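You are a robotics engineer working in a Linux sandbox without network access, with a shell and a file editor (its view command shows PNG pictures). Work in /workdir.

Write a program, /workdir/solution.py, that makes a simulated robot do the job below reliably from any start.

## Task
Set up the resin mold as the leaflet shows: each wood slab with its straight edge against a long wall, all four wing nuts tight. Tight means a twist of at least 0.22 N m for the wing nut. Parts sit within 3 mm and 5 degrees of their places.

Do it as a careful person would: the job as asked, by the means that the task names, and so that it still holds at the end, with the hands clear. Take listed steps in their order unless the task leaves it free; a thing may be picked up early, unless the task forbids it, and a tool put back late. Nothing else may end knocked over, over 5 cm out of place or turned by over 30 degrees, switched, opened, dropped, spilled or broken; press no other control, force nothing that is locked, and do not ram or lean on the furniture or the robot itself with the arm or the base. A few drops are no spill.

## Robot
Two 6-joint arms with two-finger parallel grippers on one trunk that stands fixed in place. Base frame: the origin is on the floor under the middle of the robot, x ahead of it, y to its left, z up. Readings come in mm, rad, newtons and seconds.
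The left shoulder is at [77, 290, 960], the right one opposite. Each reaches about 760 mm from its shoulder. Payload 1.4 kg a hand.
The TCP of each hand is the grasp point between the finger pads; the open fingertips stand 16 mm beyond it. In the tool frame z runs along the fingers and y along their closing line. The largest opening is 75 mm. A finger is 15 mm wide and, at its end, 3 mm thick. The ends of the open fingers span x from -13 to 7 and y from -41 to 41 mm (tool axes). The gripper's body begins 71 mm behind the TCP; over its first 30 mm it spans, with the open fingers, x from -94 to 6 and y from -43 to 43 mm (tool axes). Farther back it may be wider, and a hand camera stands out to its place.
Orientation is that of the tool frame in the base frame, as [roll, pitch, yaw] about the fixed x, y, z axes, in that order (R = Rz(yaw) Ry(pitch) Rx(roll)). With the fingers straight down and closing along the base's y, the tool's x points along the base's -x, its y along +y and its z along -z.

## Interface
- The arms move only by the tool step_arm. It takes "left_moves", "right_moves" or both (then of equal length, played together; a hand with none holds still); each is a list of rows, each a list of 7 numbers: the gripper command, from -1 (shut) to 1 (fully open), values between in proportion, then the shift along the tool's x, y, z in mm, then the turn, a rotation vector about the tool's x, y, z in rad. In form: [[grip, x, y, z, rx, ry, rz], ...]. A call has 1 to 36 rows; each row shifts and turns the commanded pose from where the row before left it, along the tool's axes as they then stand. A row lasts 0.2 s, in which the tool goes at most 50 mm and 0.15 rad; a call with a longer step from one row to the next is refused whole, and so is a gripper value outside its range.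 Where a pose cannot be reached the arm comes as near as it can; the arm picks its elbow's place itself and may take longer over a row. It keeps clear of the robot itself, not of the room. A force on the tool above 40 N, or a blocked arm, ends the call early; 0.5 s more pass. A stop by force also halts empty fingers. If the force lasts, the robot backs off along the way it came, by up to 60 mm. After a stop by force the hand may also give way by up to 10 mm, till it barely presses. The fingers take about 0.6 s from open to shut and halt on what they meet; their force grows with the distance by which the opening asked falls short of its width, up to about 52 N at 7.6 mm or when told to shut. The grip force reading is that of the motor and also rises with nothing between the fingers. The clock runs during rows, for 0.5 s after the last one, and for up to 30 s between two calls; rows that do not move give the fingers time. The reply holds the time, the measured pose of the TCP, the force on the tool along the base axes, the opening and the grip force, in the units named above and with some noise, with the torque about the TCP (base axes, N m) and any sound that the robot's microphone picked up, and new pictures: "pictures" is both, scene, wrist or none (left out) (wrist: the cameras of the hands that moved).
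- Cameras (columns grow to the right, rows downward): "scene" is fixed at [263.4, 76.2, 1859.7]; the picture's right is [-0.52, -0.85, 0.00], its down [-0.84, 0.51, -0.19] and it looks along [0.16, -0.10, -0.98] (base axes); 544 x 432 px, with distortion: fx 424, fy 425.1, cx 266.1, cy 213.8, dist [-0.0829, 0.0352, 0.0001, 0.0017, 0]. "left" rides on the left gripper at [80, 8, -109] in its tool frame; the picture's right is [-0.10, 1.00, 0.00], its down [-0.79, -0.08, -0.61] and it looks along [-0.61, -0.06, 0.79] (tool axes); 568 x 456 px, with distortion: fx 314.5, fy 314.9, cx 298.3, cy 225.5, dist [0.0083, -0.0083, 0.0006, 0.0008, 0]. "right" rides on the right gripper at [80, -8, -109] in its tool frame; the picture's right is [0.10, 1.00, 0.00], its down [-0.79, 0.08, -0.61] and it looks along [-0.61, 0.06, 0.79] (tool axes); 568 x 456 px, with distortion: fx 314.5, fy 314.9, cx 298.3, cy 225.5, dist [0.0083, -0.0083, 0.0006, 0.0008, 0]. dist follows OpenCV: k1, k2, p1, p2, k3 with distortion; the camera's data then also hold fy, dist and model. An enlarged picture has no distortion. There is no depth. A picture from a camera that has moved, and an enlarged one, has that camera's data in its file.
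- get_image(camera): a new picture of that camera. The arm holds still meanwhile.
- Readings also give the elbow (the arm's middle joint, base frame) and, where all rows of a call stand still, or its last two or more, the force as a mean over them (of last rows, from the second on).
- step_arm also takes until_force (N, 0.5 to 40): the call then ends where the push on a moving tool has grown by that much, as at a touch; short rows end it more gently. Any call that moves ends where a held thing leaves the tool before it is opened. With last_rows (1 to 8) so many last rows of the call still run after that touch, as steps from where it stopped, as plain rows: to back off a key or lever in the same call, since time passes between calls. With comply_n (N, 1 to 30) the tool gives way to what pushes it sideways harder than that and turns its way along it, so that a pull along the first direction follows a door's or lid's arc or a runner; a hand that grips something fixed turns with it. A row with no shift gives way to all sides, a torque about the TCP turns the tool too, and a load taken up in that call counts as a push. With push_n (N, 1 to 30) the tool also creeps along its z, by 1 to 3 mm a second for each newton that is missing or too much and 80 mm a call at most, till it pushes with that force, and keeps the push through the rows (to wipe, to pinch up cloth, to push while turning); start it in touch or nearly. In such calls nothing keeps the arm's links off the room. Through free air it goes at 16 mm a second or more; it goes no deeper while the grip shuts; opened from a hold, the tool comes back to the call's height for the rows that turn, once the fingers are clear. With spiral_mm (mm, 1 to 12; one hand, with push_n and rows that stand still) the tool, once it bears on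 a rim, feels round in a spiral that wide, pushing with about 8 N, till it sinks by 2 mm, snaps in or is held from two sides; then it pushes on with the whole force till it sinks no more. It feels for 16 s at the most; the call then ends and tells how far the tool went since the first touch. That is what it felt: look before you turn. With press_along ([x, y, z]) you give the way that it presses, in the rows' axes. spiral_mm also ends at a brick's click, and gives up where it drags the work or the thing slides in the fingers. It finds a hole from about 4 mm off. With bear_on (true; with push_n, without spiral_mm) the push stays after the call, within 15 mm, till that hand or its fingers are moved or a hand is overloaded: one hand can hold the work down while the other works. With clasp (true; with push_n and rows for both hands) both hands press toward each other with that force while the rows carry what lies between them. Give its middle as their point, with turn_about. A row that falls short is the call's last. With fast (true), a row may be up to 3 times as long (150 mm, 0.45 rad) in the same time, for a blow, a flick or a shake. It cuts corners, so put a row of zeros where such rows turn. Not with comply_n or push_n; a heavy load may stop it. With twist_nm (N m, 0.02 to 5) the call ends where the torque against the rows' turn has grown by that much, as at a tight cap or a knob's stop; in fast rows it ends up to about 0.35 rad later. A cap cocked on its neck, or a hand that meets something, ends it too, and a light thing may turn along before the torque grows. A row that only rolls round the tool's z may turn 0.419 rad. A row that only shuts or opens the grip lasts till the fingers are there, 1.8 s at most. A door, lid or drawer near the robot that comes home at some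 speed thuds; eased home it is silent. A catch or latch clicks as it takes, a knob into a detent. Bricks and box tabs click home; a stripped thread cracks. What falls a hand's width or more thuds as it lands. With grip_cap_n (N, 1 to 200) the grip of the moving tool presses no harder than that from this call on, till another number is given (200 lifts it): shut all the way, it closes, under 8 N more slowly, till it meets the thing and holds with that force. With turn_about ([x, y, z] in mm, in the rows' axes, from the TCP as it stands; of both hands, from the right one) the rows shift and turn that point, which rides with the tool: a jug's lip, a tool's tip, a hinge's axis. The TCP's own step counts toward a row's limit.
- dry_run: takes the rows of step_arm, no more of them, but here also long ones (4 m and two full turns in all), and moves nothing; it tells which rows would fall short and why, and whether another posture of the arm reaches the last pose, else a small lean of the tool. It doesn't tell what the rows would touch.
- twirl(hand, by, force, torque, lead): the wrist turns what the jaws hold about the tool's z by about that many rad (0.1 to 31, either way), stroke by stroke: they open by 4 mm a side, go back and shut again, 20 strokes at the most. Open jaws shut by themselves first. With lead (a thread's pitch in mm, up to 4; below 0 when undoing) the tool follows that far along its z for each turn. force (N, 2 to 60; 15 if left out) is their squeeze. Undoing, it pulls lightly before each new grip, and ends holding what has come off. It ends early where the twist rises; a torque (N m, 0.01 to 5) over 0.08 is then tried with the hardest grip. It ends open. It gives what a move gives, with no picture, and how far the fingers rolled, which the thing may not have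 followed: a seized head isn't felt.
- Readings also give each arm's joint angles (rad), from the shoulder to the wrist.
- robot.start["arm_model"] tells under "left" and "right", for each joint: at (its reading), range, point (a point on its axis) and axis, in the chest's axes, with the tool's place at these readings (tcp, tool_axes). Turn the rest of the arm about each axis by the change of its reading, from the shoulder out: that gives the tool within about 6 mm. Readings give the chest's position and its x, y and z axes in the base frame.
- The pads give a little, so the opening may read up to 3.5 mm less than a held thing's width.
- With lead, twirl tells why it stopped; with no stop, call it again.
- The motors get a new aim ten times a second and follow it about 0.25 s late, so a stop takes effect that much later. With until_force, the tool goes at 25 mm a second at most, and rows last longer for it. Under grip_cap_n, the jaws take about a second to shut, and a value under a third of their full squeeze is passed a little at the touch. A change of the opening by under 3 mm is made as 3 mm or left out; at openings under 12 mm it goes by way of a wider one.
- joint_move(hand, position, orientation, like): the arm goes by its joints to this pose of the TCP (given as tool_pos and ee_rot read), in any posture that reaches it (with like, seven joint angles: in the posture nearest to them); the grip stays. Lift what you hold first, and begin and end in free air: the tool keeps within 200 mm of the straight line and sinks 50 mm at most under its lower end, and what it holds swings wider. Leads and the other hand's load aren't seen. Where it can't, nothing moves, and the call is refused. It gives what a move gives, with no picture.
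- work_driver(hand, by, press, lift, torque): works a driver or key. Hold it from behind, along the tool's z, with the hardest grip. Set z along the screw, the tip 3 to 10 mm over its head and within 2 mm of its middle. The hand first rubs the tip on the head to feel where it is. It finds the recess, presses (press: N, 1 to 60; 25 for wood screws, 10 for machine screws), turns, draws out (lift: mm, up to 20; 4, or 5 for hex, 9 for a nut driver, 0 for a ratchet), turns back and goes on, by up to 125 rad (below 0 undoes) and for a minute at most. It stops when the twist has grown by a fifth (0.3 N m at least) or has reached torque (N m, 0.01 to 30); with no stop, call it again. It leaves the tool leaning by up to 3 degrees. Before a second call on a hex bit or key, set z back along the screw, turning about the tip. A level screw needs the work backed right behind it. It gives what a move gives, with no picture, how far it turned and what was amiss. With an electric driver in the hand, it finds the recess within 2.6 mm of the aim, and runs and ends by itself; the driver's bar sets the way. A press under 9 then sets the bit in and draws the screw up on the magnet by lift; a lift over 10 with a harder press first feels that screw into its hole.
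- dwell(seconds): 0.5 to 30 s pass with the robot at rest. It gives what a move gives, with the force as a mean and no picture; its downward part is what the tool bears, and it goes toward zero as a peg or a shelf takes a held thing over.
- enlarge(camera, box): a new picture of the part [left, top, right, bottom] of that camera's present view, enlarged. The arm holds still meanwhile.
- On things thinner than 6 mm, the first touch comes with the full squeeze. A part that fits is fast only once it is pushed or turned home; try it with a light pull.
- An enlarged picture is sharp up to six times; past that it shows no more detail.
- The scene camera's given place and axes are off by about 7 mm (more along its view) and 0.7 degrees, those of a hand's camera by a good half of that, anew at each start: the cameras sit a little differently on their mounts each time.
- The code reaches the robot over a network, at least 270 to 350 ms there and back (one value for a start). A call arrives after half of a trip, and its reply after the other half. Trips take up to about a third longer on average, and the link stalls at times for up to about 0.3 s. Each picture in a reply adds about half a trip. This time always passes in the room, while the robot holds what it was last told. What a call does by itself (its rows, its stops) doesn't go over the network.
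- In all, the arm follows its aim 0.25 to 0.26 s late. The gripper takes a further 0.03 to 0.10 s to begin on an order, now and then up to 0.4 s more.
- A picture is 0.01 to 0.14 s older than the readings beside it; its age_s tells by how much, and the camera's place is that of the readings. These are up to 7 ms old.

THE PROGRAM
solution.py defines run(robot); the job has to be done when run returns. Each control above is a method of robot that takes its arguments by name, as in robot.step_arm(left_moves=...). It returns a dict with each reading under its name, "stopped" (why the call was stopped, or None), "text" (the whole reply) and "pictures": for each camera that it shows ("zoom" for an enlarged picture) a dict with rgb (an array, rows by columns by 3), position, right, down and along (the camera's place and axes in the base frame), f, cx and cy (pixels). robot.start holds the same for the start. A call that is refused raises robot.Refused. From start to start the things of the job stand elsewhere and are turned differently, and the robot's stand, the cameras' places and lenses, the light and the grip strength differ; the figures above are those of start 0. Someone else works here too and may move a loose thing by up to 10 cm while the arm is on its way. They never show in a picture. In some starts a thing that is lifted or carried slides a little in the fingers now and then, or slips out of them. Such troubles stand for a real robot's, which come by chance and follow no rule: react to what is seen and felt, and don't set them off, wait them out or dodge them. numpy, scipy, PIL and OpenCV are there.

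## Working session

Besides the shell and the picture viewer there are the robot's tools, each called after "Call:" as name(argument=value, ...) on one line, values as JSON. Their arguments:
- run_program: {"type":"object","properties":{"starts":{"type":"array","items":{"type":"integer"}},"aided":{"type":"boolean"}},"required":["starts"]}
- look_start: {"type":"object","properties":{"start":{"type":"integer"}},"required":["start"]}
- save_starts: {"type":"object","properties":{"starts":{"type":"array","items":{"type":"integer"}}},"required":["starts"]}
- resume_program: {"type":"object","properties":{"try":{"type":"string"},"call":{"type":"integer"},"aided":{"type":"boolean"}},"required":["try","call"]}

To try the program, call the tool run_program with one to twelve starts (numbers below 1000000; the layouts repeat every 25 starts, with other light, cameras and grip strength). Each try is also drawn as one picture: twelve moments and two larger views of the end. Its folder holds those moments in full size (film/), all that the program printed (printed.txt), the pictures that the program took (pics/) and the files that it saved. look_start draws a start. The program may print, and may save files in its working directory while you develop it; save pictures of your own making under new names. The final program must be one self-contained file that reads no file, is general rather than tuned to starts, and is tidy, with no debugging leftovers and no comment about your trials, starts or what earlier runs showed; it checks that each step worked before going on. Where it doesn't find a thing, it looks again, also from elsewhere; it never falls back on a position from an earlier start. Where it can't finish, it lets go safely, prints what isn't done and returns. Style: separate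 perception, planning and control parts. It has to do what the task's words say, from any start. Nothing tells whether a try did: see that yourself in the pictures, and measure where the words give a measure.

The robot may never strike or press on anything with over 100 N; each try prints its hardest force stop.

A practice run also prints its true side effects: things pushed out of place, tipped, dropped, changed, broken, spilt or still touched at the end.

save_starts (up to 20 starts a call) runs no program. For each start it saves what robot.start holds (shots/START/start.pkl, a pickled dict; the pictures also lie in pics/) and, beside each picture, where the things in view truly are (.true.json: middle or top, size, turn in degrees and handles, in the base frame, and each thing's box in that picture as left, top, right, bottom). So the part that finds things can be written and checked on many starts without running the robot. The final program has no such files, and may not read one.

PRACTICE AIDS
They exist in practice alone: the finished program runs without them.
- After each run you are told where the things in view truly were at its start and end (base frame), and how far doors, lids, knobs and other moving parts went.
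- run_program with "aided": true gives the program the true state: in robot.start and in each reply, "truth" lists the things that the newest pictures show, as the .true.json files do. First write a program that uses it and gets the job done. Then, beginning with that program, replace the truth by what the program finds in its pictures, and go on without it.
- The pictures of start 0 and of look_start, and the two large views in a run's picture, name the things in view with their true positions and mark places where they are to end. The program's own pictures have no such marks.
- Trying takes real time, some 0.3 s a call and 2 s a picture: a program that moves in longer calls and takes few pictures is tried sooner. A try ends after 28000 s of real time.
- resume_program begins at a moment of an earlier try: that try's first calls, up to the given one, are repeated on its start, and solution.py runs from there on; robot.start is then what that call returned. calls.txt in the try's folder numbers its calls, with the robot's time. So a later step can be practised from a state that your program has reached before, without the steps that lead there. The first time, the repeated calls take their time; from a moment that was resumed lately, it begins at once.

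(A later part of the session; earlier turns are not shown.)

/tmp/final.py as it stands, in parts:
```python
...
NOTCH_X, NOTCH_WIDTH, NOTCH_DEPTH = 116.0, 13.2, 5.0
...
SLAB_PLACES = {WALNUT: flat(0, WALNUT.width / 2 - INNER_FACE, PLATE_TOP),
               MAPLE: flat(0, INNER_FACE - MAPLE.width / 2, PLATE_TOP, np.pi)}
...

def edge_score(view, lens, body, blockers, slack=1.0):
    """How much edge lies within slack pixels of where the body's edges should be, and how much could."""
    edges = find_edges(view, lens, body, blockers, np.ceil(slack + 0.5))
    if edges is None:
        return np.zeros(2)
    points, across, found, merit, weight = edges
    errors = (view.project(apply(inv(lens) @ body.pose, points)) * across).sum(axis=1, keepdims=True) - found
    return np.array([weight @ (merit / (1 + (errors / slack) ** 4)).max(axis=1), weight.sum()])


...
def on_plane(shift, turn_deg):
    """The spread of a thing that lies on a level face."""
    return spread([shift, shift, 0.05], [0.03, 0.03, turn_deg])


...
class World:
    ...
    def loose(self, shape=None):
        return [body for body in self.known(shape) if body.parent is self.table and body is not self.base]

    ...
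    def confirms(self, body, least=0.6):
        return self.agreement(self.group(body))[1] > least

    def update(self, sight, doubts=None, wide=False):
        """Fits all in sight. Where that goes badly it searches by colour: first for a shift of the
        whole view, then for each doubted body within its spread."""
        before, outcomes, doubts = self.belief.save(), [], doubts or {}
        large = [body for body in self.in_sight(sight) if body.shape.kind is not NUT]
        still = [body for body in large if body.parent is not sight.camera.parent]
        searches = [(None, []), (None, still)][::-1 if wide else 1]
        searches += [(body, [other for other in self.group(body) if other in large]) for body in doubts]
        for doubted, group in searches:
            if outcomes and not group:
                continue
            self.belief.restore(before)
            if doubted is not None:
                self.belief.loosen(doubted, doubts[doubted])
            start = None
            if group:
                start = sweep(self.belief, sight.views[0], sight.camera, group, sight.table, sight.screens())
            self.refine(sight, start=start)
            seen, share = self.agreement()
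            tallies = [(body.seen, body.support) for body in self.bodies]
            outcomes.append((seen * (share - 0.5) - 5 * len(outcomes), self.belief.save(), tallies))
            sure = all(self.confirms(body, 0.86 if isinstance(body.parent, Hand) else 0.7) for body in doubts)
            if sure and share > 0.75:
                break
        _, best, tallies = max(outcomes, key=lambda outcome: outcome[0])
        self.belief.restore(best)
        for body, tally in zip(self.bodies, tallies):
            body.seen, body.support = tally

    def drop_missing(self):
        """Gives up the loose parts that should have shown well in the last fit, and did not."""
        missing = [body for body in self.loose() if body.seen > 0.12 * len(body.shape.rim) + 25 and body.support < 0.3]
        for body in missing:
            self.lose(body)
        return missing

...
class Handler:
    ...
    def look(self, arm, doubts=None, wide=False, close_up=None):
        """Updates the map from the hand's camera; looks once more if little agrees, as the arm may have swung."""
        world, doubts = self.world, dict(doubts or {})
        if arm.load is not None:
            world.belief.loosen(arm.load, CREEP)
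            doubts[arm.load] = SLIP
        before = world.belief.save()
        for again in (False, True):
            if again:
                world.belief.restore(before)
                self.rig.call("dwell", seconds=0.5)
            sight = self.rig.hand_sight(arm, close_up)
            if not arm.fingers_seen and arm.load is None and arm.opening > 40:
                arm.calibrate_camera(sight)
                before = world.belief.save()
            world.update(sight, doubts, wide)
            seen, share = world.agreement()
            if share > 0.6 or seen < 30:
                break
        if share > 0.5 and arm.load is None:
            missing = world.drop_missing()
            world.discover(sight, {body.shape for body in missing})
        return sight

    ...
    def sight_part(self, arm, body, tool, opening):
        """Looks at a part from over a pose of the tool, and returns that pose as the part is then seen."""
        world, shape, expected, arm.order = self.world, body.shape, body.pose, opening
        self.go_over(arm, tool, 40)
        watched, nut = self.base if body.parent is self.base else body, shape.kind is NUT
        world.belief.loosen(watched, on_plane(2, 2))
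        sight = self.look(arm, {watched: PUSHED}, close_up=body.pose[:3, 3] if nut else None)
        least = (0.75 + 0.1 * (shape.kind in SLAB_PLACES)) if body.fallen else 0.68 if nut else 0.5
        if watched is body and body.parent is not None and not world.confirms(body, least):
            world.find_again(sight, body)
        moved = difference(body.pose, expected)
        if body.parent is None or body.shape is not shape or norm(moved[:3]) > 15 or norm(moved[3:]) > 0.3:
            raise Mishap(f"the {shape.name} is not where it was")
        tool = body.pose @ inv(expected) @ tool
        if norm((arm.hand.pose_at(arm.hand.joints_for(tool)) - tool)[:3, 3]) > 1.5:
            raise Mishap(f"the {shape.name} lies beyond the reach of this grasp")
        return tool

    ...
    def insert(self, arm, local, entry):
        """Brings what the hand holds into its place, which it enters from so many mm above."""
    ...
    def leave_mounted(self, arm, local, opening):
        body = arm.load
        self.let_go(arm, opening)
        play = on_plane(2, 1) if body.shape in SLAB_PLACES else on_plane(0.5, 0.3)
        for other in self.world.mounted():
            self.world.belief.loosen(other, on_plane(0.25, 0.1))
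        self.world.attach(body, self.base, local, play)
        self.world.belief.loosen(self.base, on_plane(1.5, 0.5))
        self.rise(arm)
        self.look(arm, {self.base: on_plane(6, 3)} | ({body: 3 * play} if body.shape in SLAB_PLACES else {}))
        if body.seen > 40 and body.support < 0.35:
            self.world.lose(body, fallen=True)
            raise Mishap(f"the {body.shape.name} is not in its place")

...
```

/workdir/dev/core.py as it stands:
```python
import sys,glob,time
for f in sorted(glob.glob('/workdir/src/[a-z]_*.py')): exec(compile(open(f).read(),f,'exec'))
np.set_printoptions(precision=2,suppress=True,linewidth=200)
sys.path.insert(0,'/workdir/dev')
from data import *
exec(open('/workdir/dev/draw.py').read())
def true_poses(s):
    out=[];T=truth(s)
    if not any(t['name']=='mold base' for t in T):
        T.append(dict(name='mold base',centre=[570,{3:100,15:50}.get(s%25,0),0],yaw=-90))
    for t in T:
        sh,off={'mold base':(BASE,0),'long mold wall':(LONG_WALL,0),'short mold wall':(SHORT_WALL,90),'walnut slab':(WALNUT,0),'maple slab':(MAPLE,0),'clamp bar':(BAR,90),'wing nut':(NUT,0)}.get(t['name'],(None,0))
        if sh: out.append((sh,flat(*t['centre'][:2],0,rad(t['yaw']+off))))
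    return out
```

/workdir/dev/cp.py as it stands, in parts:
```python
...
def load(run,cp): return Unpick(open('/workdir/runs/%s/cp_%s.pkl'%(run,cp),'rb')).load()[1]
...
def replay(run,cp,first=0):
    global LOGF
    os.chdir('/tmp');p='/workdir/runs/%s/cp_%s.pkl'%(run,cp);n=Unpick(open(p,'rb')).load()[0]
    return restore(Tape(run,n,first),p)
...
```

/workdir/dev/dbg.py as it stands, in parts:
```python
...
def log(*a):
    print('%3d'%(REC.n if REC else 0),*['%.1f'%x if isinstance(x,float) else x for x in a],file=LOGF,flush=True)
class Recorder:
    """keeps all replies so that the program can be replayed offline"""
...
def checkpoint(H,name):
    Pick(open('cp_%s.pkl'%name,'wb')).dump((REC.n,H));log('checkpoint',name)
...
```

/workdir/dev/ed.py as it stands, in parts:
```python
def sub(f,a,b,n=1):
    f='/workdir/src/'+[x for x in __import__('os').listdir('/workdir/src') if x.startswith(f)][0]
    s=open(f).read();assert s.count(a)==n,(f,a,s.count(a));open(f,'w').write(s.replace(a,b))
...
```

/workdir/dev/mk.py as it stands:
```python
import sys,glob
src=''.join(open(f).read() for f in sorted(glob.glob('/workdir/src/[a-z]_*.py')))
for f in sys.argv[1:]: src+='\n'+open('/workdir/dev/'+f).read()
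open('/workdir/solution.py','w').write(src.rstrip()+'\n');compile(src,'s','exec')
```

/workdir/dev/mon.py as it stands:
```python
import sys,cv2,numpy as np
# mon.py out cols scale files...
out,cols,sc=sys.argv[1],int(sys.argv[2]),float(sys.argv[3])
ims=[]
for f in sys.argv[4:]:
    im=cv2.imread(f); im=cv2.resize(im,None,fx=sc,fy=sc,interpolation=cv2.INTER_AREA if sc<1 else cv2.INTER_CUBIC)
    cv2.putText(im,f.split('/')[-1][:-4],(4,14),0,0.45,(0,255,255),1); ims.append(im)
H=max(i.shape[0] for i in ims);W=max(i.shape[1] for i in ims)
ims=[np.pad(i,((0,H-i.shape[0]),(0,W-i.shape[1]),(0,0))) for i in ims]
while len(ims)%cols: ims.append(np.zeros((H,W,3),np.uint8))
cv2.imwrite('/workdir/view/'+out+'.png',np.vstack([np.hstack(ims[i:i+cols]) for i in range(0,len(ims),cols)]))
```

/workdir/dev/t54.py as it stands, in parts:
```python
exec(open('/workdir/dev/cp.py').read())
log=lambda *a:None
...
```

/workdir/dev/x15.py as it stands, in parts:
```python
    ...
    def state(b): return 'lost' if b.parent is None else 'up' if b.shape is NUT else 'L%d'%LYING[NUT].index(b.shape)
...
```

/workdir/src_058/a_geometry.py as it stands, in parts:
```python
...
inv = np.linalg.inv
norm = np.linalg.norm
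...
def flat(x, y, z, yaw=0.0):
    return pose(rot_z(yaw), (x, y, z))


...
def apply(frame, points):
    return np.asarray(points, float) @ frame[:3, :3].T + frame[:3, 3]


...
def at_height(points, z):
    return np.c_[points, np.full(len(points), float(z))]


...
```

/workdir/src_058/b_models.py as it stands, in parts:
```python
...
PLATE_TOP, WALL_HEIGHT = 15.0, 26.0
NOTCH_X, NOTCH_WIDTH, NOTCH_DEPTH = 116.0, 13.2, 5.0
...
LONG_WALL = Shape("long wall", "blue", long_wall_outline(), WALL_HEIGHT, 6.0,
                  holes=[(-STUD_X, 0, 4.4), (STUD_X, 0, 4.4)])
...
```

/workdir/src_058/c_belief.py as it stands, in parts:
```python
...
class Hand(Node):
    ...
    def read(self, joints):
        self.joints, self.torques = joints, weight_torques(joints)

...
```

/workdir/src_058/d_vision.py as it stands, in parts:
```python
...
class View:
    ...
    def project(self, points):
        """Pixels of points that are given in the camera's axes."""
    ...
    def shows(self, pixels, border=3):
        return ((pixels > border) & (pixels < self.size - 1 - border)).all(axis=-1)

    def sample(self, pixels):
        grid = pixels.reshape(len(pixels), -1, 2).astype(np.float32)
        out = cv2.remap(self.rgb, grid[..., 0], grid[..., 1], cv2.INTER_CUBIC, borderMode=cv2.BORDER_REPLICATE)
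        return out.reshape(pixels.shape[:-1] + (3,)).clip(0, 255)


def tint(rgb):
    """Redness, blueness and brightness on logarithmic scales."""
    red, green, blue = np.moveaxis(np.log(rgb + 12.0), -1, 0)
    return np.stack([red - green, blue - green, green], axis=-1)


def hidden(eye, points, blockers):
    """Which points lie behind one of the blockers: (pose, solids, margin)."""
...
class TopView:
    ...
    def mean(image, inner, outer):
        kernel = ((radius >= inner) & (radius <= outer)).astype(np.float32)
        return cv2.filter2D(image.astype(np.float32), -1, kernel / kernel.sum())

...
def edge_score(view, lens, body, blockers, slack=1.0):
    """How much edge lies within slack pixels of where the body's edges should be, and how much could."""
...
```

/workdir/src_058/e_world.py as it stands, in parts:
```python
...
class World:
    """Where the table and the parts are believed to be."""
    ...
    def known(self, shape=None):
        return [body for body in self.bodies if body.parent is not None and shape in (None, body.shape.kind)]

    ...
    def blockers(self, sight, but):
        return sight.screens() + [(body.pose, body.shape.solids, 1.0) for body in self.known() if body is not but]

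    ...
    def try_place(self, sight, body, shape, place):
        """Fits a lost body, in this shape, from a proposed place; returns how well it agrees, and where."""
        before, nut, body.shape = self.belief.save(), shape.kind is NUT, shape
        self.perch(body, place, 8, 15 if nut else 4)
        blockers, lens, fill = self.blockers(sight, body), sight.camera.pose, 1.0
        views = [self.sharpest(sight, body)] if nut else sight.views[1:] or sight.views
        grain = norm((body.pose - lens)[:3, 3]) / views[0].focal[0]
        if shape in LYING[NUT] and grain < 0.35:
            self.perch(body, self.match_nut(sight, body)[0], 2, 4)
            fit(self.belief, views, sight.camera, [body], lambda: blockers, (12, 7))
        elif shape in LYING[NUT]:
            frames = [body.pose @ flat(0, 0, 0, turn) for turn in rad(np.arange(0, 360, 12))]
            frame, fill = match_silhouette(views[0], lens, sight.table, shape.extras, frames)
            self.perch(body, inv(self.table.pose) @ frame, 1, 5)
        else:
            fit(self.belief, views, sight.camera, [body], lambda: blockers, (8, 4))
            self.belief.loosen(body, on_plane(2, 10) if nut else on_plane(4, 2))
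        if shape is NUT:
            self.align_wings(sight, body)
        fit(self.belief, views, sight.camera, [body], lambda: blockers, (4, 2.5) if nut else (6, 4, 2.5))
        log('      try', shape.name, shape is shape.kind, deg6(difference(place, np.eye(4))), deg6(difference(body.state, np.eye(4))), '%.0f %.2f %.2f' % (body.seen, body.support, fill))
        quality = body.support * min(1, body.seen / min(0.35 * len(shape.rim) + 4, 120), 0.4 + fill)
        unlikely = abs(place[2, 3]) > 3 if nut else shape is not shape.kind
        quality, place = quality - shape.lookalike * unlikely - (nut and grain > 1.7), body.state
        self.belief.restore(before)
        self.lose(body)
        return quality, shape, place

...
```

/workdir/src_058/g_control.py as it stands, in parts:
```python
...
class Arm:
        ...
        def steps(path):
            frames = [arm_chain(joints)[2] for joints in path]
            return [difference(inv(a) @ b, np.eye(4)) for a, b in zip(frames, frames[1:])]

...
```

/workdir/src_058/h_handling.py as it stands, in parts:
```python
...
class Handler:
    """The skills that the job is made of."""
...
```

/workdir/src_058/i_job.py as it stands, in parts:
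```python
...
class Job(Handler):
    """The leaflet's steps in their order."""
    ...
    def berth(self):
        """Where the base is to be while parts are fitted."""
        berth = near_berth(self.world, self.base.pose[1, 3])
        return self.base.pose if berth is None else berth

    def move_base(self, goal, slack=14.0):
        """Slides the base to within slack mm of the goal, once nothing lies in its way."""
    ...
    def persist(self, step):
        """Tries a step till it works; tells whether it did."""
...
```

View /workdir/view/m3.png

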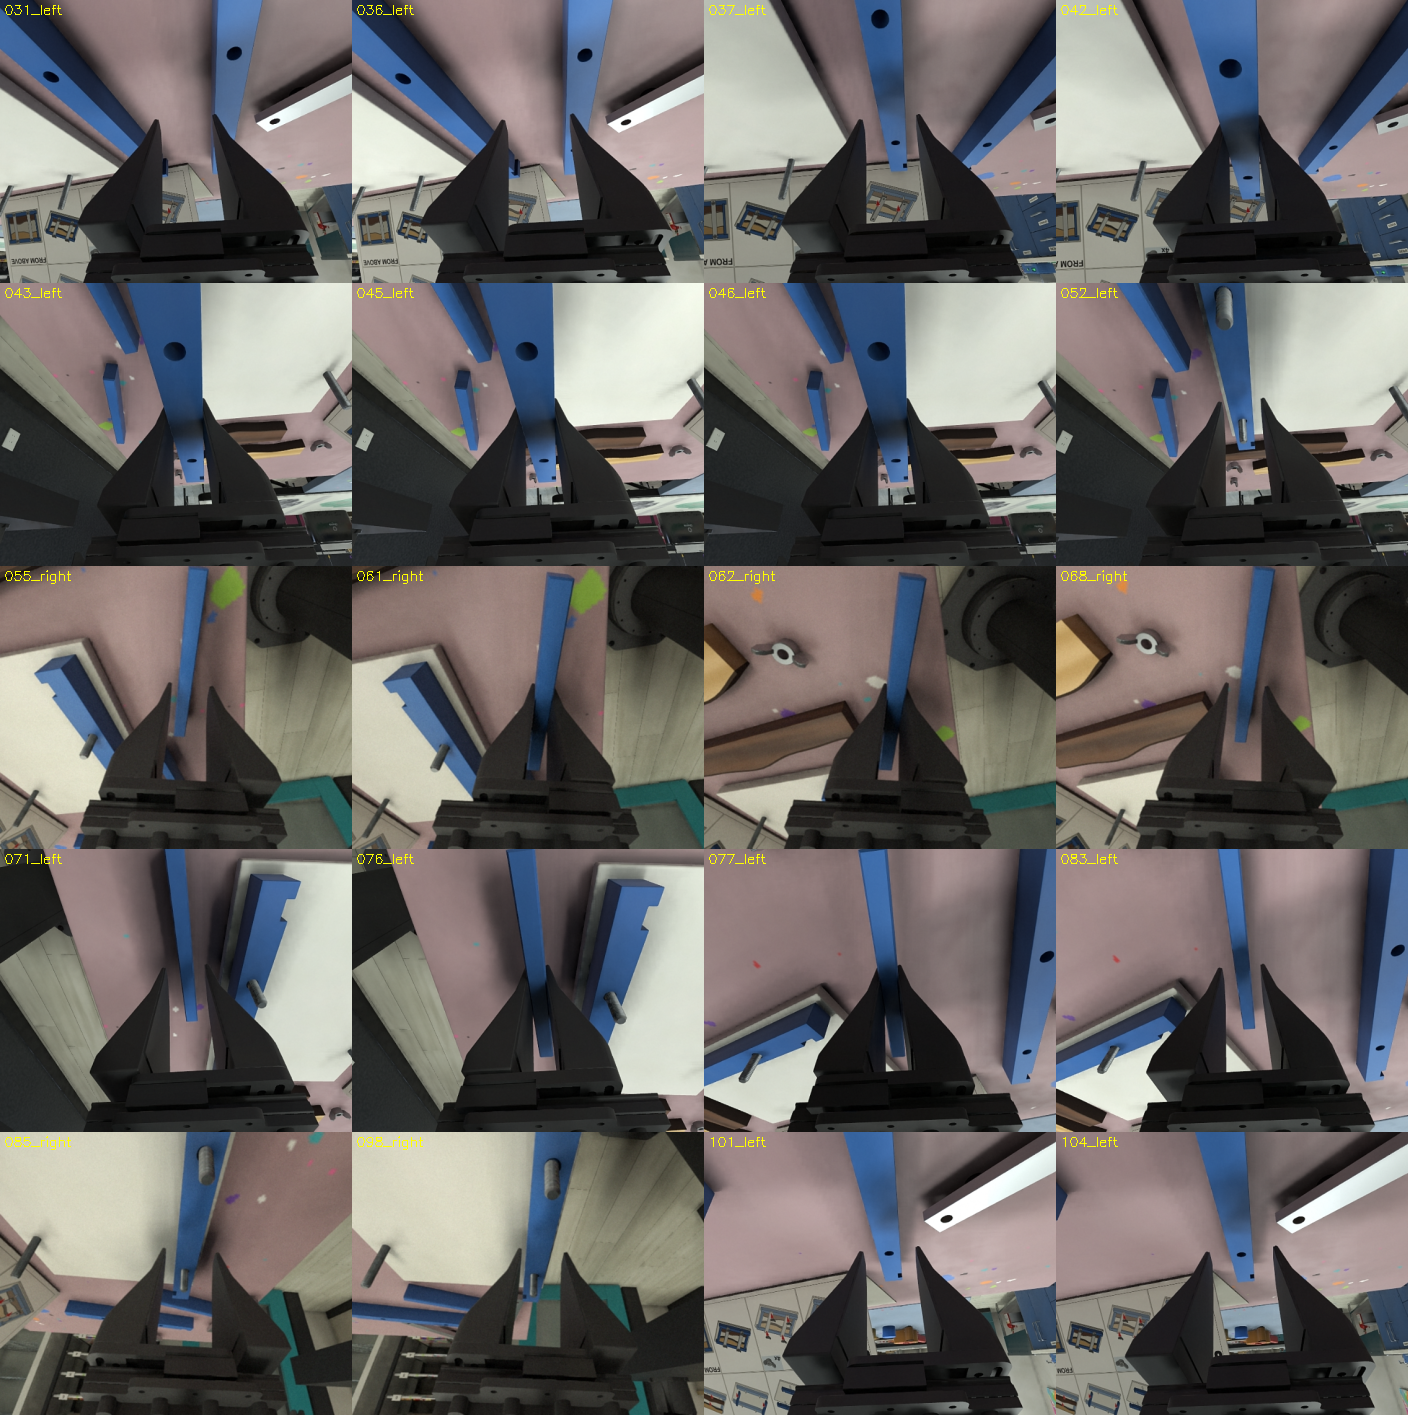

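```bash
cd /workdir; cat > dev/t55.py <<'EOF'
exec(open('/workdir/dev/cp.py').read())
OUT=[]
def notch_cue(view,lens,body,blockers):
    out=[]
    for x in (-NOTCH_X,NOTCH_X):
        spots=np.array([[(x+dx,y+dy,WALL_HEIGHT) for dx in (-3,0,3) for dy in (-0.7,0.7)] for y in (8.3,2,-8.3)],float)
        world=apply(body.pose,spots.reshape(-1,3));local=apply(inv(lens),world);px=view.project(local)
        if not view.shows(px).all() or local[:,2].min()<30 or hidden(lens[:3,3],world,blockers).any(): continue
        t=tint(view.sample(px)).reshape(3,-1,3).mean(1)
        c=view.project(apply(inv(lens)@body.pose,np.array([[x,8.3,26],[x+13.2,8.3,26],[x,13.3,26]])))
        a,b=c[1]-c[0],c[2]-c[0];area=abs(a[0]*b[1]-a[1]*b[0])
        out.append((norm(t[0]-t[1]),norm(t[2]-t[1]),area,area/max(norm(a),norm(b))))
    return out
def probe(W,sight,tag):
    for b in W.known(LONG_WALL):
        if b.shape is not LONG_WALL or b.seen<20: continue
        lens=sight.camera.pose;bl=W.blockers(sight,b)
        for k,v in enumerate(sight.views):
            z=v.focal[0]/sight.views[0].focal[0]
            s0=edge_score(v,lens,b,bl,0.6+0.5*z);st=b.state;b.state=st@flat(0,0,0,np.pi);s1=edge_score(v,lens,b,bl,0.6+0.5*z);b.state=st
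            if s0[1]>0: OUT.append(dict(run=RUN,n=REC.n,tag=tag,k=k,z=z,where='held' if isinstance(b.parent,Hand) else 'base' if b.parent is W.base else 'loose',support=b.support,s0=s0,s1=s1,cue=notch_cue(v,lens,b,bl),id=W.bodies.index(b)))
_look,_survey=Handler.look,Handler.survey
def look(self,*a,**k):
    s=_look(self,*a,**k);probe(self.world,s,'hand');return s
def survey(self):
    s=_survey(self);probe(self.world,s,'scene');return s
Handler.look,Handler.survey=look,survey
for RUN in sys.argv[2:]:
    for cp in (0,1,2):
        try:
            H=replay(RUN,'%02d'%cp);list(H.steps())[cp][1]()
        except BaseException as e: print(RUN,cp,repr(e)[:100])
    print(RUN,len(OUT),flush=True)
    pickle.dump(OUT,open('/workdir/dev/%s.pkl'%sys.argv[1],'wb'))
EOF
ls -d runs/047* runs/041* | cut -d/ -f2 | tr '\n' ' '
(OMP_NUM_THREADS=1 timeout 560 python dev/t55.py cueA $(ls -d runs/047* | cut -d/ -f2) > /tmp/a.txt 2>&1 &
OMP_NUM_THREADS=1 timeout 560 python dev/t55.py cueB $(ls -d runs/041* | cut -d/ -f2) > /tmp/b.txt 2>&1; wait); cat /tmp/a.txt /tmp/b.txt
```

```text
041_start124 041_start125 041_start126 041_start127 041_start128 041_start129 041_start130 041_start131 041_start132 041_start133 041_start134 041_start135 047_start136 047_start137 047_start138 047_start139 047_start140 047_start141 047_start142 047_start143 047_start144 047_start145 047_start146 047_start147 047_start136 2 Mishap('the left arm was stopped: stopped in row 7 (left hand): the held thing left the tool; the co
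047_start136 31
047_start137 81
047_start138 128
047_start139 172
047_start140 223
047_start141 276
047_start142 322
047_start143 375
047_start144 423
047_start145 474
047_start146 518
047_start147 572
041_start124 52
041_start125 105
041_start126 162
041_start127 209
041_start128 253
041_start129 304
041_start130 357
041_start131 409
041_start132 462
041_start133 515
041_start134 2 Mishap('the left arm was stopped: stopped in row 6 (left hand): the held thing left the tool; the co
041_start134 550
041_start135 1 Mishap('the long wall is not where it was')
041_start135 601
```

```bash
cd /workdir; cat > /tmp/an.py <<'EOF'
import pickle,numpy as np
np.set_printoptions(precision=2,suppress=True,linewidth=200)
D=pickle.load(open('/workdir/dev/cueA.pkl','rb'))+pickle.load(open('/workdir/dev/cueB.pkl','rb'))
for tag in ('scene','hand'):
  for where in ('loose','held','base'):
    for zoom in (0,1):
        S=[d for d in D if d['tag']==tag and d['where']==where and (d['k']>0)==zoom]
        if not S: continue
        e=np.array([(d['s0']-d['s1'])@[1,-.2]/d['z'] for d in S])
        print(tag,where,zoom,len(S),'edge',np.percentile(e,[0,1,5,25,50,75,100]))
        C=np.array([c for d in S for c in d['cue']])
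        if len(C):
            for lo,hi in ((0,1.5),(1.5,2.5),(2.5,4),(4,8),(8,99)):
                m=(C[:,3]>=lo)&(C[:,3]<hi)
                if m.any(): print('     cue',lo,hi,m.sum(),'notch',np.percentile(C[m,0],[0,5,50]),'plain',np.percentile(C[m,1],[50,95,100]),'diff',np.percentile(C[m,0]-C[m,1],[0,2,5,25,50]))
EOF
python /tmp/an.py
```

```text
scene loose 0 48 edge [-0.36  0.13  1.04  3.28  3.97  5.53  9.43]
     cue 0 1.5 20 notch [0.28 0.28 0.39] plain [0.11 0.22 0.26] diff [0.17 0.17 0.17 0.21 0.31]
     cue 1.5 2.5 76 notch [0.32 0.34 0.46] plain [0.05 0.15 0.16] diff [0.23 0.28 0.29 0.35 0.41]
scene loose 1 75 edge [0.02 0.12 1.64 3.36 5.63 6.71 8.31]
     cue 2.5 4 21 notch [0.53 0.55 0.63] plain [0.03 0.06 0.07] diff [0.51 0.51 0.52 0.56 0.61]
     cue 4 8 89 notch [0.53 0.57 0.76] plain [0.02 0.04 0.05] diff [0.51 0.54 0.55 0.62 0.74]
scene base 0 1 edge [5.91 5.91 5.91 5.91 5.91 5.91 5.91]
     cue 1.5 2.5 2 notch [0.48 0.49 0.61] plain [0.02 0.03 0.03] diff [0.46 0.47 0.47 0.52 0.59]
scene base 1 1 edge [4.11 4.11 4.11 4.11 4.11 4.11 4.11]
     cue 4 8 1 notch [0.76 0.76 0.76] plain [0.02 0.02 0.02] diff [0.73 0.73 0.73 0.73 0.73]
hand loose 0 497 edge [-4.82 -3.02 -0.62  2.77  6.23 12.23 33.21]
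     cue 0 1.5 35 notch [0.31 0.32 0.46] plain [0.08 0.29 0.32] diff [0.01 0.03 0.07 0.31 0.38]
     cue 1.5 2.5 106 notch [0.07 0.38 0.49] plain [0.04 0.1  0.26] diff [0.04 0.19 0.33 0.41 0.45]
     cue 2.5 4 68 notch [0.48 0.49 1.06] plain [0.05 0.09 0.13] diff [0.44 0.45 0.47 0.59 0.98]
     cue 4 8 197 notch [0.45 0.54 1.15] plain [0.02 0.06 0.09] diff [0.44 0.48 0.52 0.66 1.14]
     cue 8 99 42 notch [0.02 0.42 0.93] plain [0.03 0.07 0.07] diff [-0.03 -0.01  0.41  0.57  0.91]
hand held 0 196 edge [-33.8  -15.49 -10.58  -0.89   3.23   6.86  15.13]
     cue 1.5 2.5 2 notch [0.54 0.57 0.89] plain [0.03 0.04 0.04] diff [0.52 0.53 0.55 0.69 0.86]
     cue 2.5 4 13 notch [0.69 0.69 0.86] plain [0.04 0.06 0.06] diff [0.64 0.64 0.64 0.65 0.81]
     cue 4 8 63 notch [0.74 1.01 1.26] plain [0.07 0.1  0.1 ] diff [0.7  0.89 0.92 1.07 1.2 ]
hand base 0 355 edge [-6.95 -2.45 -0.69  1.5   6.19 11.41 32.24]
     cue 0 1.5 2 notch [0.23 0.24 0.35] plain [0.1 0.1 0.1] diff [0.12 0.13 0.14 0.19 0.25]
     cue 1.5 2.5 6 notch [0.31 0.32 0.4 ] plain [0.13 0.14 0.14] diff [0.19 0.19 0.2  0.23 0.28]
     cue 2.5 4 67 notch [0.44 0.5  0.63] plain [0.04 0.07 0.1 ] diff [0.35 0.38 0.43 0.54 0.59]
     cue 4 8 104 notch [0.41 0.51 0.77] plain [0.02 0.07 0.1 ] diff [0.4  0.46 0.5  0.6  0.74]
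     cue 8 99 50 notch [0.46 0.51 0.7 ] plain [0.03 0.06 0.08] diff [0.42 0.44 0.49 0.64 0.68]
```

```bash
cd /workdir; cat > /tmp/p.py <<'EOF'
import sys;sys.path.insert(0,'/workdir/dev')
from ed import *
sub('d_','''def edge_score(view, lens, body, blockers, slack=1.0):''','''def notch_contrast(view, lens, wall, blockers):
    """How much more a long wall's top changes its tint where the notches belong than across from them."""
    total, side = 0.0, (LONG_WALL.width - NOTCH_DEPTH) / 2
    for x in (-NOTCH_X, NOTCH_X):
        spots = apply(wall.pose, at_height([(x + dx, y) for y in (side, 0, -side) for dx in (-3, 0, 3)], WALL_HEIGHT))
        pixels = view.project(apply(inv(lens), spots))
        if view.shows(pixels).all() and not hidden(lens[:3, 3], spots, blockers).any():
            notch, middle, across = tint(view.sample(pixels)).reshape(3, 3, 3).mean(axis=1)
            total += norm(notch - middle) - norm(across - middle)
    return total


def edge_score(view, lens, body, blockers, slack=1.0):''')
sub('e_','''    def drop_missing(self):
        """Gives up the loose parts that should have shown well in the last fit, and did not."""
        missing = [body for body in self.loose() if body.seen > 0.12 * len(body.shape.rim) + 25 and body.support < 0.3]
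''','''    def facing(self, sight, body):
        """1 if a long wall's notches show on the side where they are believed to be, -1 if on the other, else 0."""
        if body.shape is not LONG_WALL or body.support < 0.6:
            return 0
        blockers = self.blockers(sight, body)
        contrast = sum(notch_contrast(view, sight.camera.pose, body, blockers) for view in sight.views)
        return np.sign(contrast) * (abs(contrast) > 0.25)

    def drop_missing(self, sight):
        """Gives up the loose parts that should have shown well in the last fit and did not, or show turned round."""
        missing = [body for body in self.loose() if self.facing(sight, body) < 0
                   or (body.seen > 0.12 * len(body.shape.rim) + 25 and body.support < 0.3)]
''')
sub('e_','''        quality, place = quality - shape.lookalike * unlikely - (nut and grain > 1.7), body.state
''','''        unclear = grain > 1.7 if nut else shape is LONG_WALL and self.facing(sight, body) < 1
        quality, place = quality - shape.lookalike * unlikely - unclear, body.state
''')
sub('h_','missing = world.drop_missing()','missing = world.drop_missing(sight)')
sub('h_','            world.drop_missing()','            world.drop_missing(sight)')
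sub('h_','''        if watched is body and body.parent is not None and not world.confirms(body, least):
''','''        maybe_other = shape is LONG_WALL and norm((body.pose - expected)[:3, 3]) > 15  # it may face the other way
        if watched is body and body.parent is not None and (maybe_other or not world.confirms(body, least)):
''')
sub('h_','''        self.look(arm, {self.base: on_plane(6, 3)} | ({body: 3 * play} if body.shape in SLAB_PLACES else {}))
''','''        sight = self.look(arm, {self.base: on_plane(6, 3)} | ({body: 3 * play} if body.shape in SLAB_PLACES else {}))
''')
sub('h_','''body.seen, body.support)
        if body.seen > 40 and body.support < 0.35:''','''body.seen, body.support, self.world.facing(sight, body))
        if (body.seen > 40 and body.support < 0.35) or self.world.facing(sight, body) < 0:''')
EOF
python /tmp/p.py; python dev/final.py /tmp/f.py; grep -n "def at_height" -A4 src/a_geometry.py; cat dev/chk_map.py | head -60; cat dev/data.py
```

```text
unused run
unused local edges _eye
unused top set()
undefined set()
2772 lines
125:def at_height(points, z):
126-    return np.c_[points, np.full(len(points), float(z))]
127-
128-
129-def prism(outline, low, high):
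exec(open('/workdir/dev/core.py').read())
import pickle,re
for d in sys.argv[1:]:
    s=int(re.search(r'start(\d+)',d).group(1))
    M=pickle.load(open(d+'/map.pkl','rb'));T=true_poses(s%25)
    print('==',s,open(d+'/log.txt').readline().strip(),len(M),len(T))
    line=[]
    for n,P in M:
        c=[(norm(P[:2,3]-Q[:2,3]),sh,Q) for sh,Q in T if sh.name==n]
        if not c: continue
        e,sh,Q=min(c,key=lambda x:x[0])
        line.append('%s(%.1f %.1f %.1f°)'%(n[:3],*(P[:2,3]-Q[:2,3]),np.degrees(wrap(yaw_of(P)-yaw_of(Q),sh.period))))
    print(' '.join(line),'z %.1f'%M[0][1][2,3])
import pickle,cv2,numpy as np,json,glob,re
def load(s,run='007'):
    D=pickle.load(open(f'/workdir/runs/{run}_start{s}/D.pkl','rb'))
    for d in D: d['rgb']=cv2.imdecode(d['rgb'],1)
    return D
def truth(s):
    th={}
    for c in ['scene','left','right']:
        for t in json.load(open(f'/workdir/shots/{s%25}/pics/000_{c}.true.json'))['things']:
            th[(t['name'],tuple(t['centre']))]=t
    return list(th.values())
def sheet(ims,cols,sc=1,out='a'):
    ims=[cv2.resize(i,None,fx=sc,fy=sc,interpolation=cv2.INTER_AREA if sc<1 else cv2.INTER_CUBIC) for i in ims]
    ims=[np.dstack([i]*3) if i.ndim==2 else i for i in ims]
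    H=max(i.shape[0] for i in ims);W=max(i.shape[1] for i in ims)
    ims=[np.pad(i,((0,H-i.shape[0]),(0,W-i.shape[1]),(0,0))) for i in ims]
    while len(ims)%cols: ims.append(np.zeros((H,W,3),np.uint8))
    cv2.imwrite('/workdir/view/'+out+'.png',np.vstack([np.hstack(ims[i:i+cols]) for i in range(0,len(ims),cols)])[:,:,::-1])
```

```bash
cd /workdir; cat > dev/t56.py <<'EOF'
exec(open('/workdir/dev/cp.py').read())
_look,_survey=Handler.look,Handler.survey
L=[]
def note(W,s): L.append(''.join('-0+'[int(W.facing(s,b))+1] if b.parent is not None else 'L' for b in W.bodies[1:3]))
def look(self,*a,**k):
    s=_look(self,*a,**k);note(self.world,s);return s
def survey(self):
    s=_survey(self);note(self.world,s);L[-1]='S'+L[-1];return s
Handler.look,Handler.survey=look,survey
for RUN in sys.argv[1:]:
    L.clear()
    for cp in (0,1,2):
        try:
            H=replay(RUN,'%02d'%cp);list(H.steps())[cp][1]()
        except BaseException as e: L.append(repr(e)[:40])
        L.append('|')
    print(RUN,' '.join(L),flush=True)
EOF
(OMP_NUM_THREADS=1 timeout 570 python dev/t56.py $(ls -d runs/047* | cut -d/ -f2) 059_start174 > /tmp/a.txt 2>&1 &
OMP_NUM_THREADS=1 timeout 570 python dev/t56.py $(ls -d runs/041* | cut -d/ -f2) > /tmp/b.txt 2>&1; wait); cat /tmp/a.txt /tmp/b.txt
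```

```text
047_start136 S++ +0 ++ ++ 00 +0 ++ 0+ 00 00 ++ | ++ +0 00 00 0+ | 0+ 0+ 00 0+ 0+ 0+ Mishap('the left arm was stopped: stoppe |
047_start137 SL+ L+ ++ ++ 00 00 +0 ++ 00 00 00 | +0 00 +0 +0 +0 | +0 00 ++ ++ +0 +0 +0 +0 +0 +0 0+ 0+ ++ ++ ++ ++ |
047_start138 S++ ++ ++ ++ 00 00 ++ 00 00 00 ++ | 0+ 00 00 00 00 0+ | 0+ 0+ 00 00 0+ 0+ +0 +0 0+ 0+ +0 00 0+ 0+ ++ |
047_start139 S++ +0 ++ ++ 00 00 ++ +0 00 00 ++ | +0 +0 +0 +0 +0 +0 00 | 00 00 ++ +0 +0 +0 +0 +0 +0 +0 0+ 0+ ++ ++ +0 |
047_start140 S++ +0 ++ ++ 00 +0 ++ 00 00 00 ++ | +0 +0 +0 +0 00 | +0 +0 00 00 00 00 0+ 0+ +0 +0 0+ 00 00 0+ 0+ 00 +0 +0 +0 00 |
047_start141 S++ 00 ++ ++ 00 00 ++ 00 00 00 ++ | +0 0+ 00 00 00 | 00 00 0+ 0+ +0 +0 +0 +0 00 00 0+ 00 00 0+ 0+ 00 +0 +0 +0 +0 +0 +0 |
047_start142 S++ 00 ++ +0 00 00 ++ 00 00 00 ++ | +0 +0 +0 +0 00 | 00 00 00 00 00 00 0+ 0+ 00 00 0+ 00 00 0+ 0+ 0+ ++ ++ +0 |
047_start143 S++ 00 ++ 0+ 0+ 00 ++ ++ 00 00 ++ | +0 00 00 00 +0 | +0 +0 +0 +0 +0 +0 0+ 0+ +0 +0 00 00 00 00 ++ ++ ++ ++ ++ +0 |
047_start144 S++ 00 ++ 0+ 00 00 ++ 00 00 00 ++ | +0 00 00 00 00 | 00 00 0+ 0+ ++ +0 +0 +0 00 00 0+ 00 00 0+ ++ 00 +0 +0 +0 |
047_start145 S++ 0+ ++ 0+ 00 00 ++ ++ 00 00 ++ | 0+ 00 00 00 0+ | 00 +0 +0 +0 0+ 0+ 00 00 0+ 0+ +0 00 00 +0 +0 00 0+ 0+ ++ |
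047_start146 S++ ++ ++ ++ 00 00 ++ ++ 00 00 ++ | +0 00 00 00 +0 | +0 +0 00 00 +0 +0 0+ 00 +0 +0 +0 ++ |
047_start147 S++ 00 ++ +0 00 00 ++ +0 00 00 ++ | +L +L +L +L 0L | +0 +0 00 00 00 00 00 00 0L 0L S++ 0+ 00 00 0+ ++ ++ ++ ++ ++ +0 |
059_start174 S++ 00 ++ +0 00 00 ++ +0 00 00 ++ | IndexError('list index out of range') | FileNotFoundError(2, 'No such file or di |
041_start124 S++ 00 ++ 0+ 00 00 ++ 0+ 00 00 ++ | +0 +0 +0 +0 00 | +0 ++ 00 00 +0 +0 ++ ++ 0+ 00 0+ 00 00 0+ ++ 0+ ++ ++ ++ ++ ++ +0 |
041_start125 S++ 00 ++ ++ 0+ 00 ++ 0+ 00 00 ++ | 0+ 0+ 0+ 0+ 00 | 0+ 0+ 00 00 00 00 ++ 0+ 00 00 +0 +0 +0 ++ +0 +0 ++ ++ ++ ++ 0+ |
041_start126 S++ ++ ++ ++ 00 0+ ++ ++ 0+ 00 ++ | ++ ++ 0+ 0+ 0+ | 0+ 0+ +0 +0 00 00 +0 +0 0+ 0+ +0 +0 +0 +0 +0 00 0+ 0+ ++ |
041_start127 S++ +0 ++ ++ 00 ++ ++ 00 00 00 ++ | +0 00 +0 +0 +0 | +0 +0 ++ ++ ++ ++ +0 +0 +0 +0 0+ 0+ ++ ++ ++ |
041_start128 S++ +0 ++ ++ 00 ++ ++ 00 00 00 +0 | ++ ++ +0 +0 +0 | 00 00 00 00 +0 ++ 00 00 +0 +0 0+ 00 +0 +0 +0 |
041_start129 S++ 00 ++ ++ 00 00 ++ 00 00 00 ++ | +0 +0 +0 +0 00 | ++ ++ 00 00 +0 +0 0+ 00 +0 +0 0+ 00 00 0+ 0+ 00 +0 00 00 00 0+ |
041_start130 S++ ++ ++ +0 00 +0 ++ +0 00 00 ++ | +0 00 00 00 00 00 00 +0 | ++ +0 0+ 0+ +0 +0 ++ ++ +0 +0 0+ 00 +0 +0 ++ |
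041_start131 S++ 00 ++ 00 00 00 ++ ++ 00 00 ++ | +0 00 00 00 00 | ++ 00 00 +0 +0 00 0+ ++ +0 +0 0+ 00 00 0+ 0+ +0 +0 +0 +0 |
041_start132 S++ 00 ++ ++ +0 00 ++ +0 00 00 ++ | ++ +0 +0 +0 +0 +0 00 | ++ ++ 0+ 0+ +0 +0 00 00 00 00 0+ 00 00 0+ ++ ++ ++ ++ +0 |
041_start133 S++ 00 ++ 0+ 00 00 ++ 00 00 00 ++ | +0 +0 +0 +0 +0 +0 +0 00 | +0 ++ 00 00 00 0+ +0 00 00 00 0+ 00 00 0+ 0+ 00 +0 +0 +0 +0 +0 |
041_start134 S++ 00 ++ ++ 00 00 ++ 00 00 00 ++ | +0 ++ +0 +0 00 | 0+ 0+ +0 00 00 00 Mishap('the left arm was stopped: stoppe |
041_start135 S++ 00 ++ ++ 00 +0 ++ ++ 00 00 ++ | 0+ Mishap('the long wall is not where it wa | ++ ++ 00 00 00 00 00 00 00 00 0+ 0+ 0+ 0+ ++ ++ ++ ++ ++ ++ ++ +0 |
```

```bash
cd /workdir; grep -E "try long|found long|survey" runs/047_start137/log.txt | head -14| cut -c1-180; python dev/mon.py m4 3 1 runs/047_start137/pics/00[5-9]*.png; ls runs/047_start137/pics | head -24 | tr '\n' ' '
```

```text
  9       try long wall True [524. 412.   0.   0.   0.   9.] [524.5 412.6   0.   -0.   -0.    8.6] 777 0.92 1.00
  9       try long wall True [ 524.  412.    0.   -0.   -0. -171.] [ 524.6  412.6    0.     0.    -0.  -171.4] 775 1.00 1.00
  9       try long wall True [538. 348.   0.   0.   0. 177.] [533.1 347.8   0.   -0.    0.  178.1] 640 0.71 1.00
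  9       try long wall True [538. 348.   0.   0.   0.  -3.] [532.4 347.8   0.   -0.   -0.   -1.9] 640 0.72 1.00
  9       try long wall True [378. 228.   0.   0.   0. 114.] [378.2 229.1  -0.    0.   -0.  114.8] 159 0.39 1.00
  9       try long wall True [378. 228.   0.   0.   0. -66.] [378.1 229.8  -0.    0.    0.  -63.9] 159 0.43 1.00
  9       try long wall True [374.  62.   0.   0.   0.  96.] [373.9  62.3  -0.    0.    0.   96. ] 145 0.47 1.00
  9       try long wall True [374.  62.   0.   0.   0. -84.] [373.8  63.1  -0.   -0.    0.  -84. ] 145 0.30 1.00
  9    found long wall True 1.00 [ 524.6  412.6    0.     0.    -0.  -171.4] False
  9    found long wall True 0.92 [524.5 412.6   0.   -0.   -0.    8.6] True
  9 survey lost ['long wall']
 10       try long wall True [546. 344.   0.   0.   0. 177.] [553.4 345.8   0.    0.   -0.  178.2] 189 0.89 1.00
 10       try long wall True [546. 344.   0.   0.   0.  -3.] [553.4 345.8   0.    0.    0.   -1.8] 189 1.00 1.00
 10       try long wall True [552. 368.   0.   0.   0.  12.] [553.2 367.    0.    0.    0.   11.9] 182 0.07 1.00
000_left.json 000_left.png 000_right.json 000_right.png 000_scene.json 000_scene.png 004_scene.json 004_scene.png 005_scene.json 005_scene.png 006_zoom.json 006_zoom.png 007_zoom.json 007_zoom.png 008_zoom.json 008_zoom.png 009_zoom.json 009_zoom.png 010_zoom.json 010_zoom.png 011_left.json 011_left.png 013_left.json 013_left.png 
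```

View /workdir/view/m4.png

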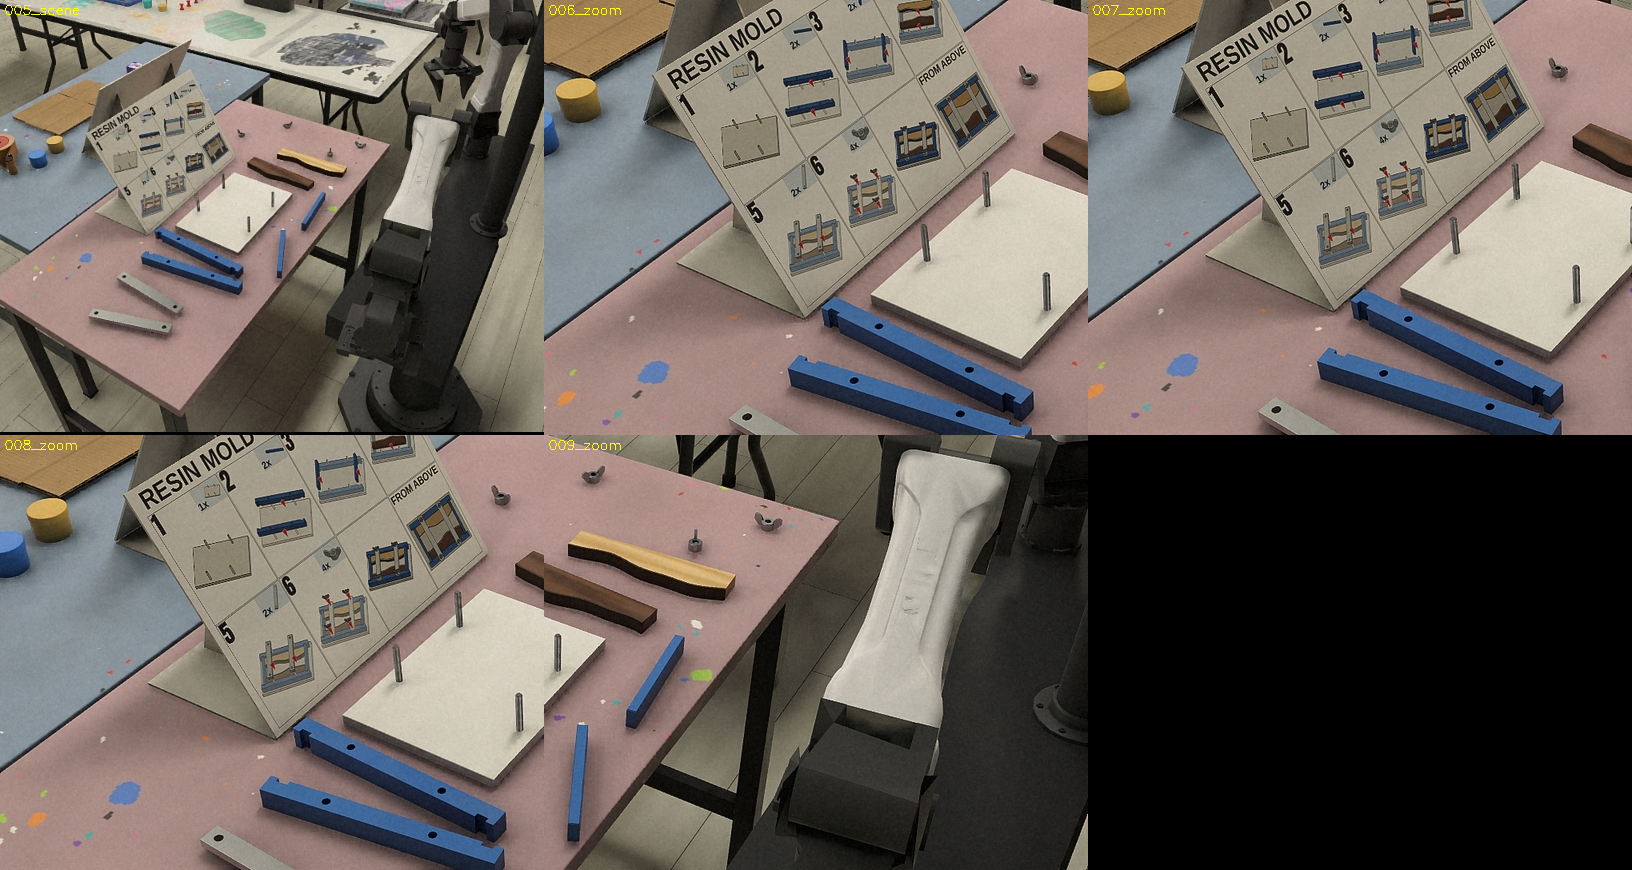

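```bash
cd /workdir; cat > dev/x17.py <<'EOF'
def run(robot):
    J=Job(Recorder(robot));steps=list(J.steps())
    for i in range(4):
        J.done=i;checkpoint(J,'%02d'%i);log('STEP',i)
        if not J.persist(steps[i][1]): print('failed',i,J.trouble);break
EOF
python dev/mk.py dbg.py x17.py
```

```text
(no output)
```

Call:
run_program(starts=[174])

```text
start 174: the program ran to its end; ended at 318 s after 115 calls; force stops 0; side effects: none; picture: runs/060_start174/film.png
truly, at the start (base frame, mm): long mold wall middle [555.0, 195.0, 753.0], turned -1.0 degrees; short mold wall middle [436.0, 74.0, 753.0], turned -173.0 degrees; walnut slab middle [542.0, -201.0, 749.0], turned 2.0 degrees; clamp bar middle [378.0, 274.0, 749.0], turned 171.0 degrees; long mold wall middle [553.0, 273.0, 753.0], turned -12.0 degrees; short mold wall middle [391.0, -100.0, 753.0], turned -16.0 degrees; maple slab middle [605.0, -287.0, 749.0], turned 7.0 degrees; clamp bar middle [572.0, 417.0, 749.0], turned -151.0 degrees; wing nut middle [457.0, -288.0, 750.0], turned 144.0 degrees; wing nut middle [444.0, -398.0, 750.0], turned 110.0 degrees; wing nut middle [576.0, -435.0, 750.0], turned -47.0 degrees; wing nut middle [752.0, -279.0, 750.0], turned -164.0 degrees; mold base middle [570.0, 0.0, 772.0], turned -90.0 degrees
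truly, at the end (base frame, mm): long mold wall middle [505.0, -3.0, 768.0], turned 88.0 degrees; short mold wall middle [425.0, 114.0, 768.0], turned -91.0 degrees; walnut slab middle [542.0, -201.0, 749.0], turned 2.0 degrees; clamp bar middle [378.0, 274.0, 749.0], turned 171.0 degrees; long mold wall middle [343.0, 0.0, 768.0], turned -90.0 degrees; short mold wall middle [384.0, -240.0, 753.0], turned -23.0 degrees; maple slab middle [605.0, -287.0, 749.0], turned 7.0 degrees; clamp bar middle [572.0, 417.0, 749.0], turned -151.0 degrees; wing nut middle [457.0, -288.0, 750.0], turned 144.0 degrees; wing nut middle [444.0, -398.0, 750.0], turned 110.0 degrees; wing nut middle [576.0, -435.0, 750.0], turned -47.0 degrees; wing nut middle [752.0, -279.0, 750.0], turned -164.0 degrees; mold base middle [424.0, -2.0, 772.0], turned -91.0 degrees; mold leaflet middle [805.0, 22.0, 873.0], turned -88.0 degrees
```

```bash
cd /workdir; sed -n '/STEP 1/,/STEP 3/p' runs/060_start174/log.txt | grep -E "STEP|MISH|MISS|try|found|survey|mounted|plan" | cut -c1-170
cat > dev/x18.py <<'EOF'
def run(robot):
    J=Job(Recorder(robot));steps=list(J.steps());W=J.world
    bad=1+int(abs(robot.start['left_tool_pos'][0])*10)%2
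    true_facing=World.facing;blind=[]
    World.facing=lambda s,sight,b: 0 if blind and b.parent is not s.base else true_facing(s,sight,b)
    _lm=Handler.leave_mounted
    def lm(s,arm,*a):
        blind.clear();return _lm(s,arm,*a)
    Handler.leave_mounted=lm
    for i in range(5):
        J.done=i;checkpoint(J,'%02d'%i);log('STEP',i)
        if i==bad:
            if i==2: J.move_base(J.berth())
            blind.append(1)
            for b in W.loose(LONG_WALL): b.state=b.state@flat(0,0,0,np.pi)
        if not J.persist(steps[i][1]): print('failed',i,J.trouble);break
    print('bad',bad)
EOF
python dev/mk.py dbg.py x18.py
```

```text
 20 STEP 1
 20 plan long wall left True 1.1 [549.  273.8] [485.1   0.8]
 36   mounted long wall [ 0.2  0.6  0.  -0.   0.  -0. ] 200.7 1.0 0.0
 36 STEP 2
 36 plan short wall right False 2.6 [387.8 -99.6] [ 380. -240.]
 48 plan short wall left False 2.8 [431.8  73.8] [490. 260.]
 72 plan long wall left False 4.9 [550.8 195.4] [512. 385.]
 86 plan long wall left True 1.7 [512.7 385. ] [500.6  -2.8]
102   mounted long wall [ 0.   0.1  0.   0.  -0.  -0.5] 170.6 1.0 0.0
102 STEP 3
```

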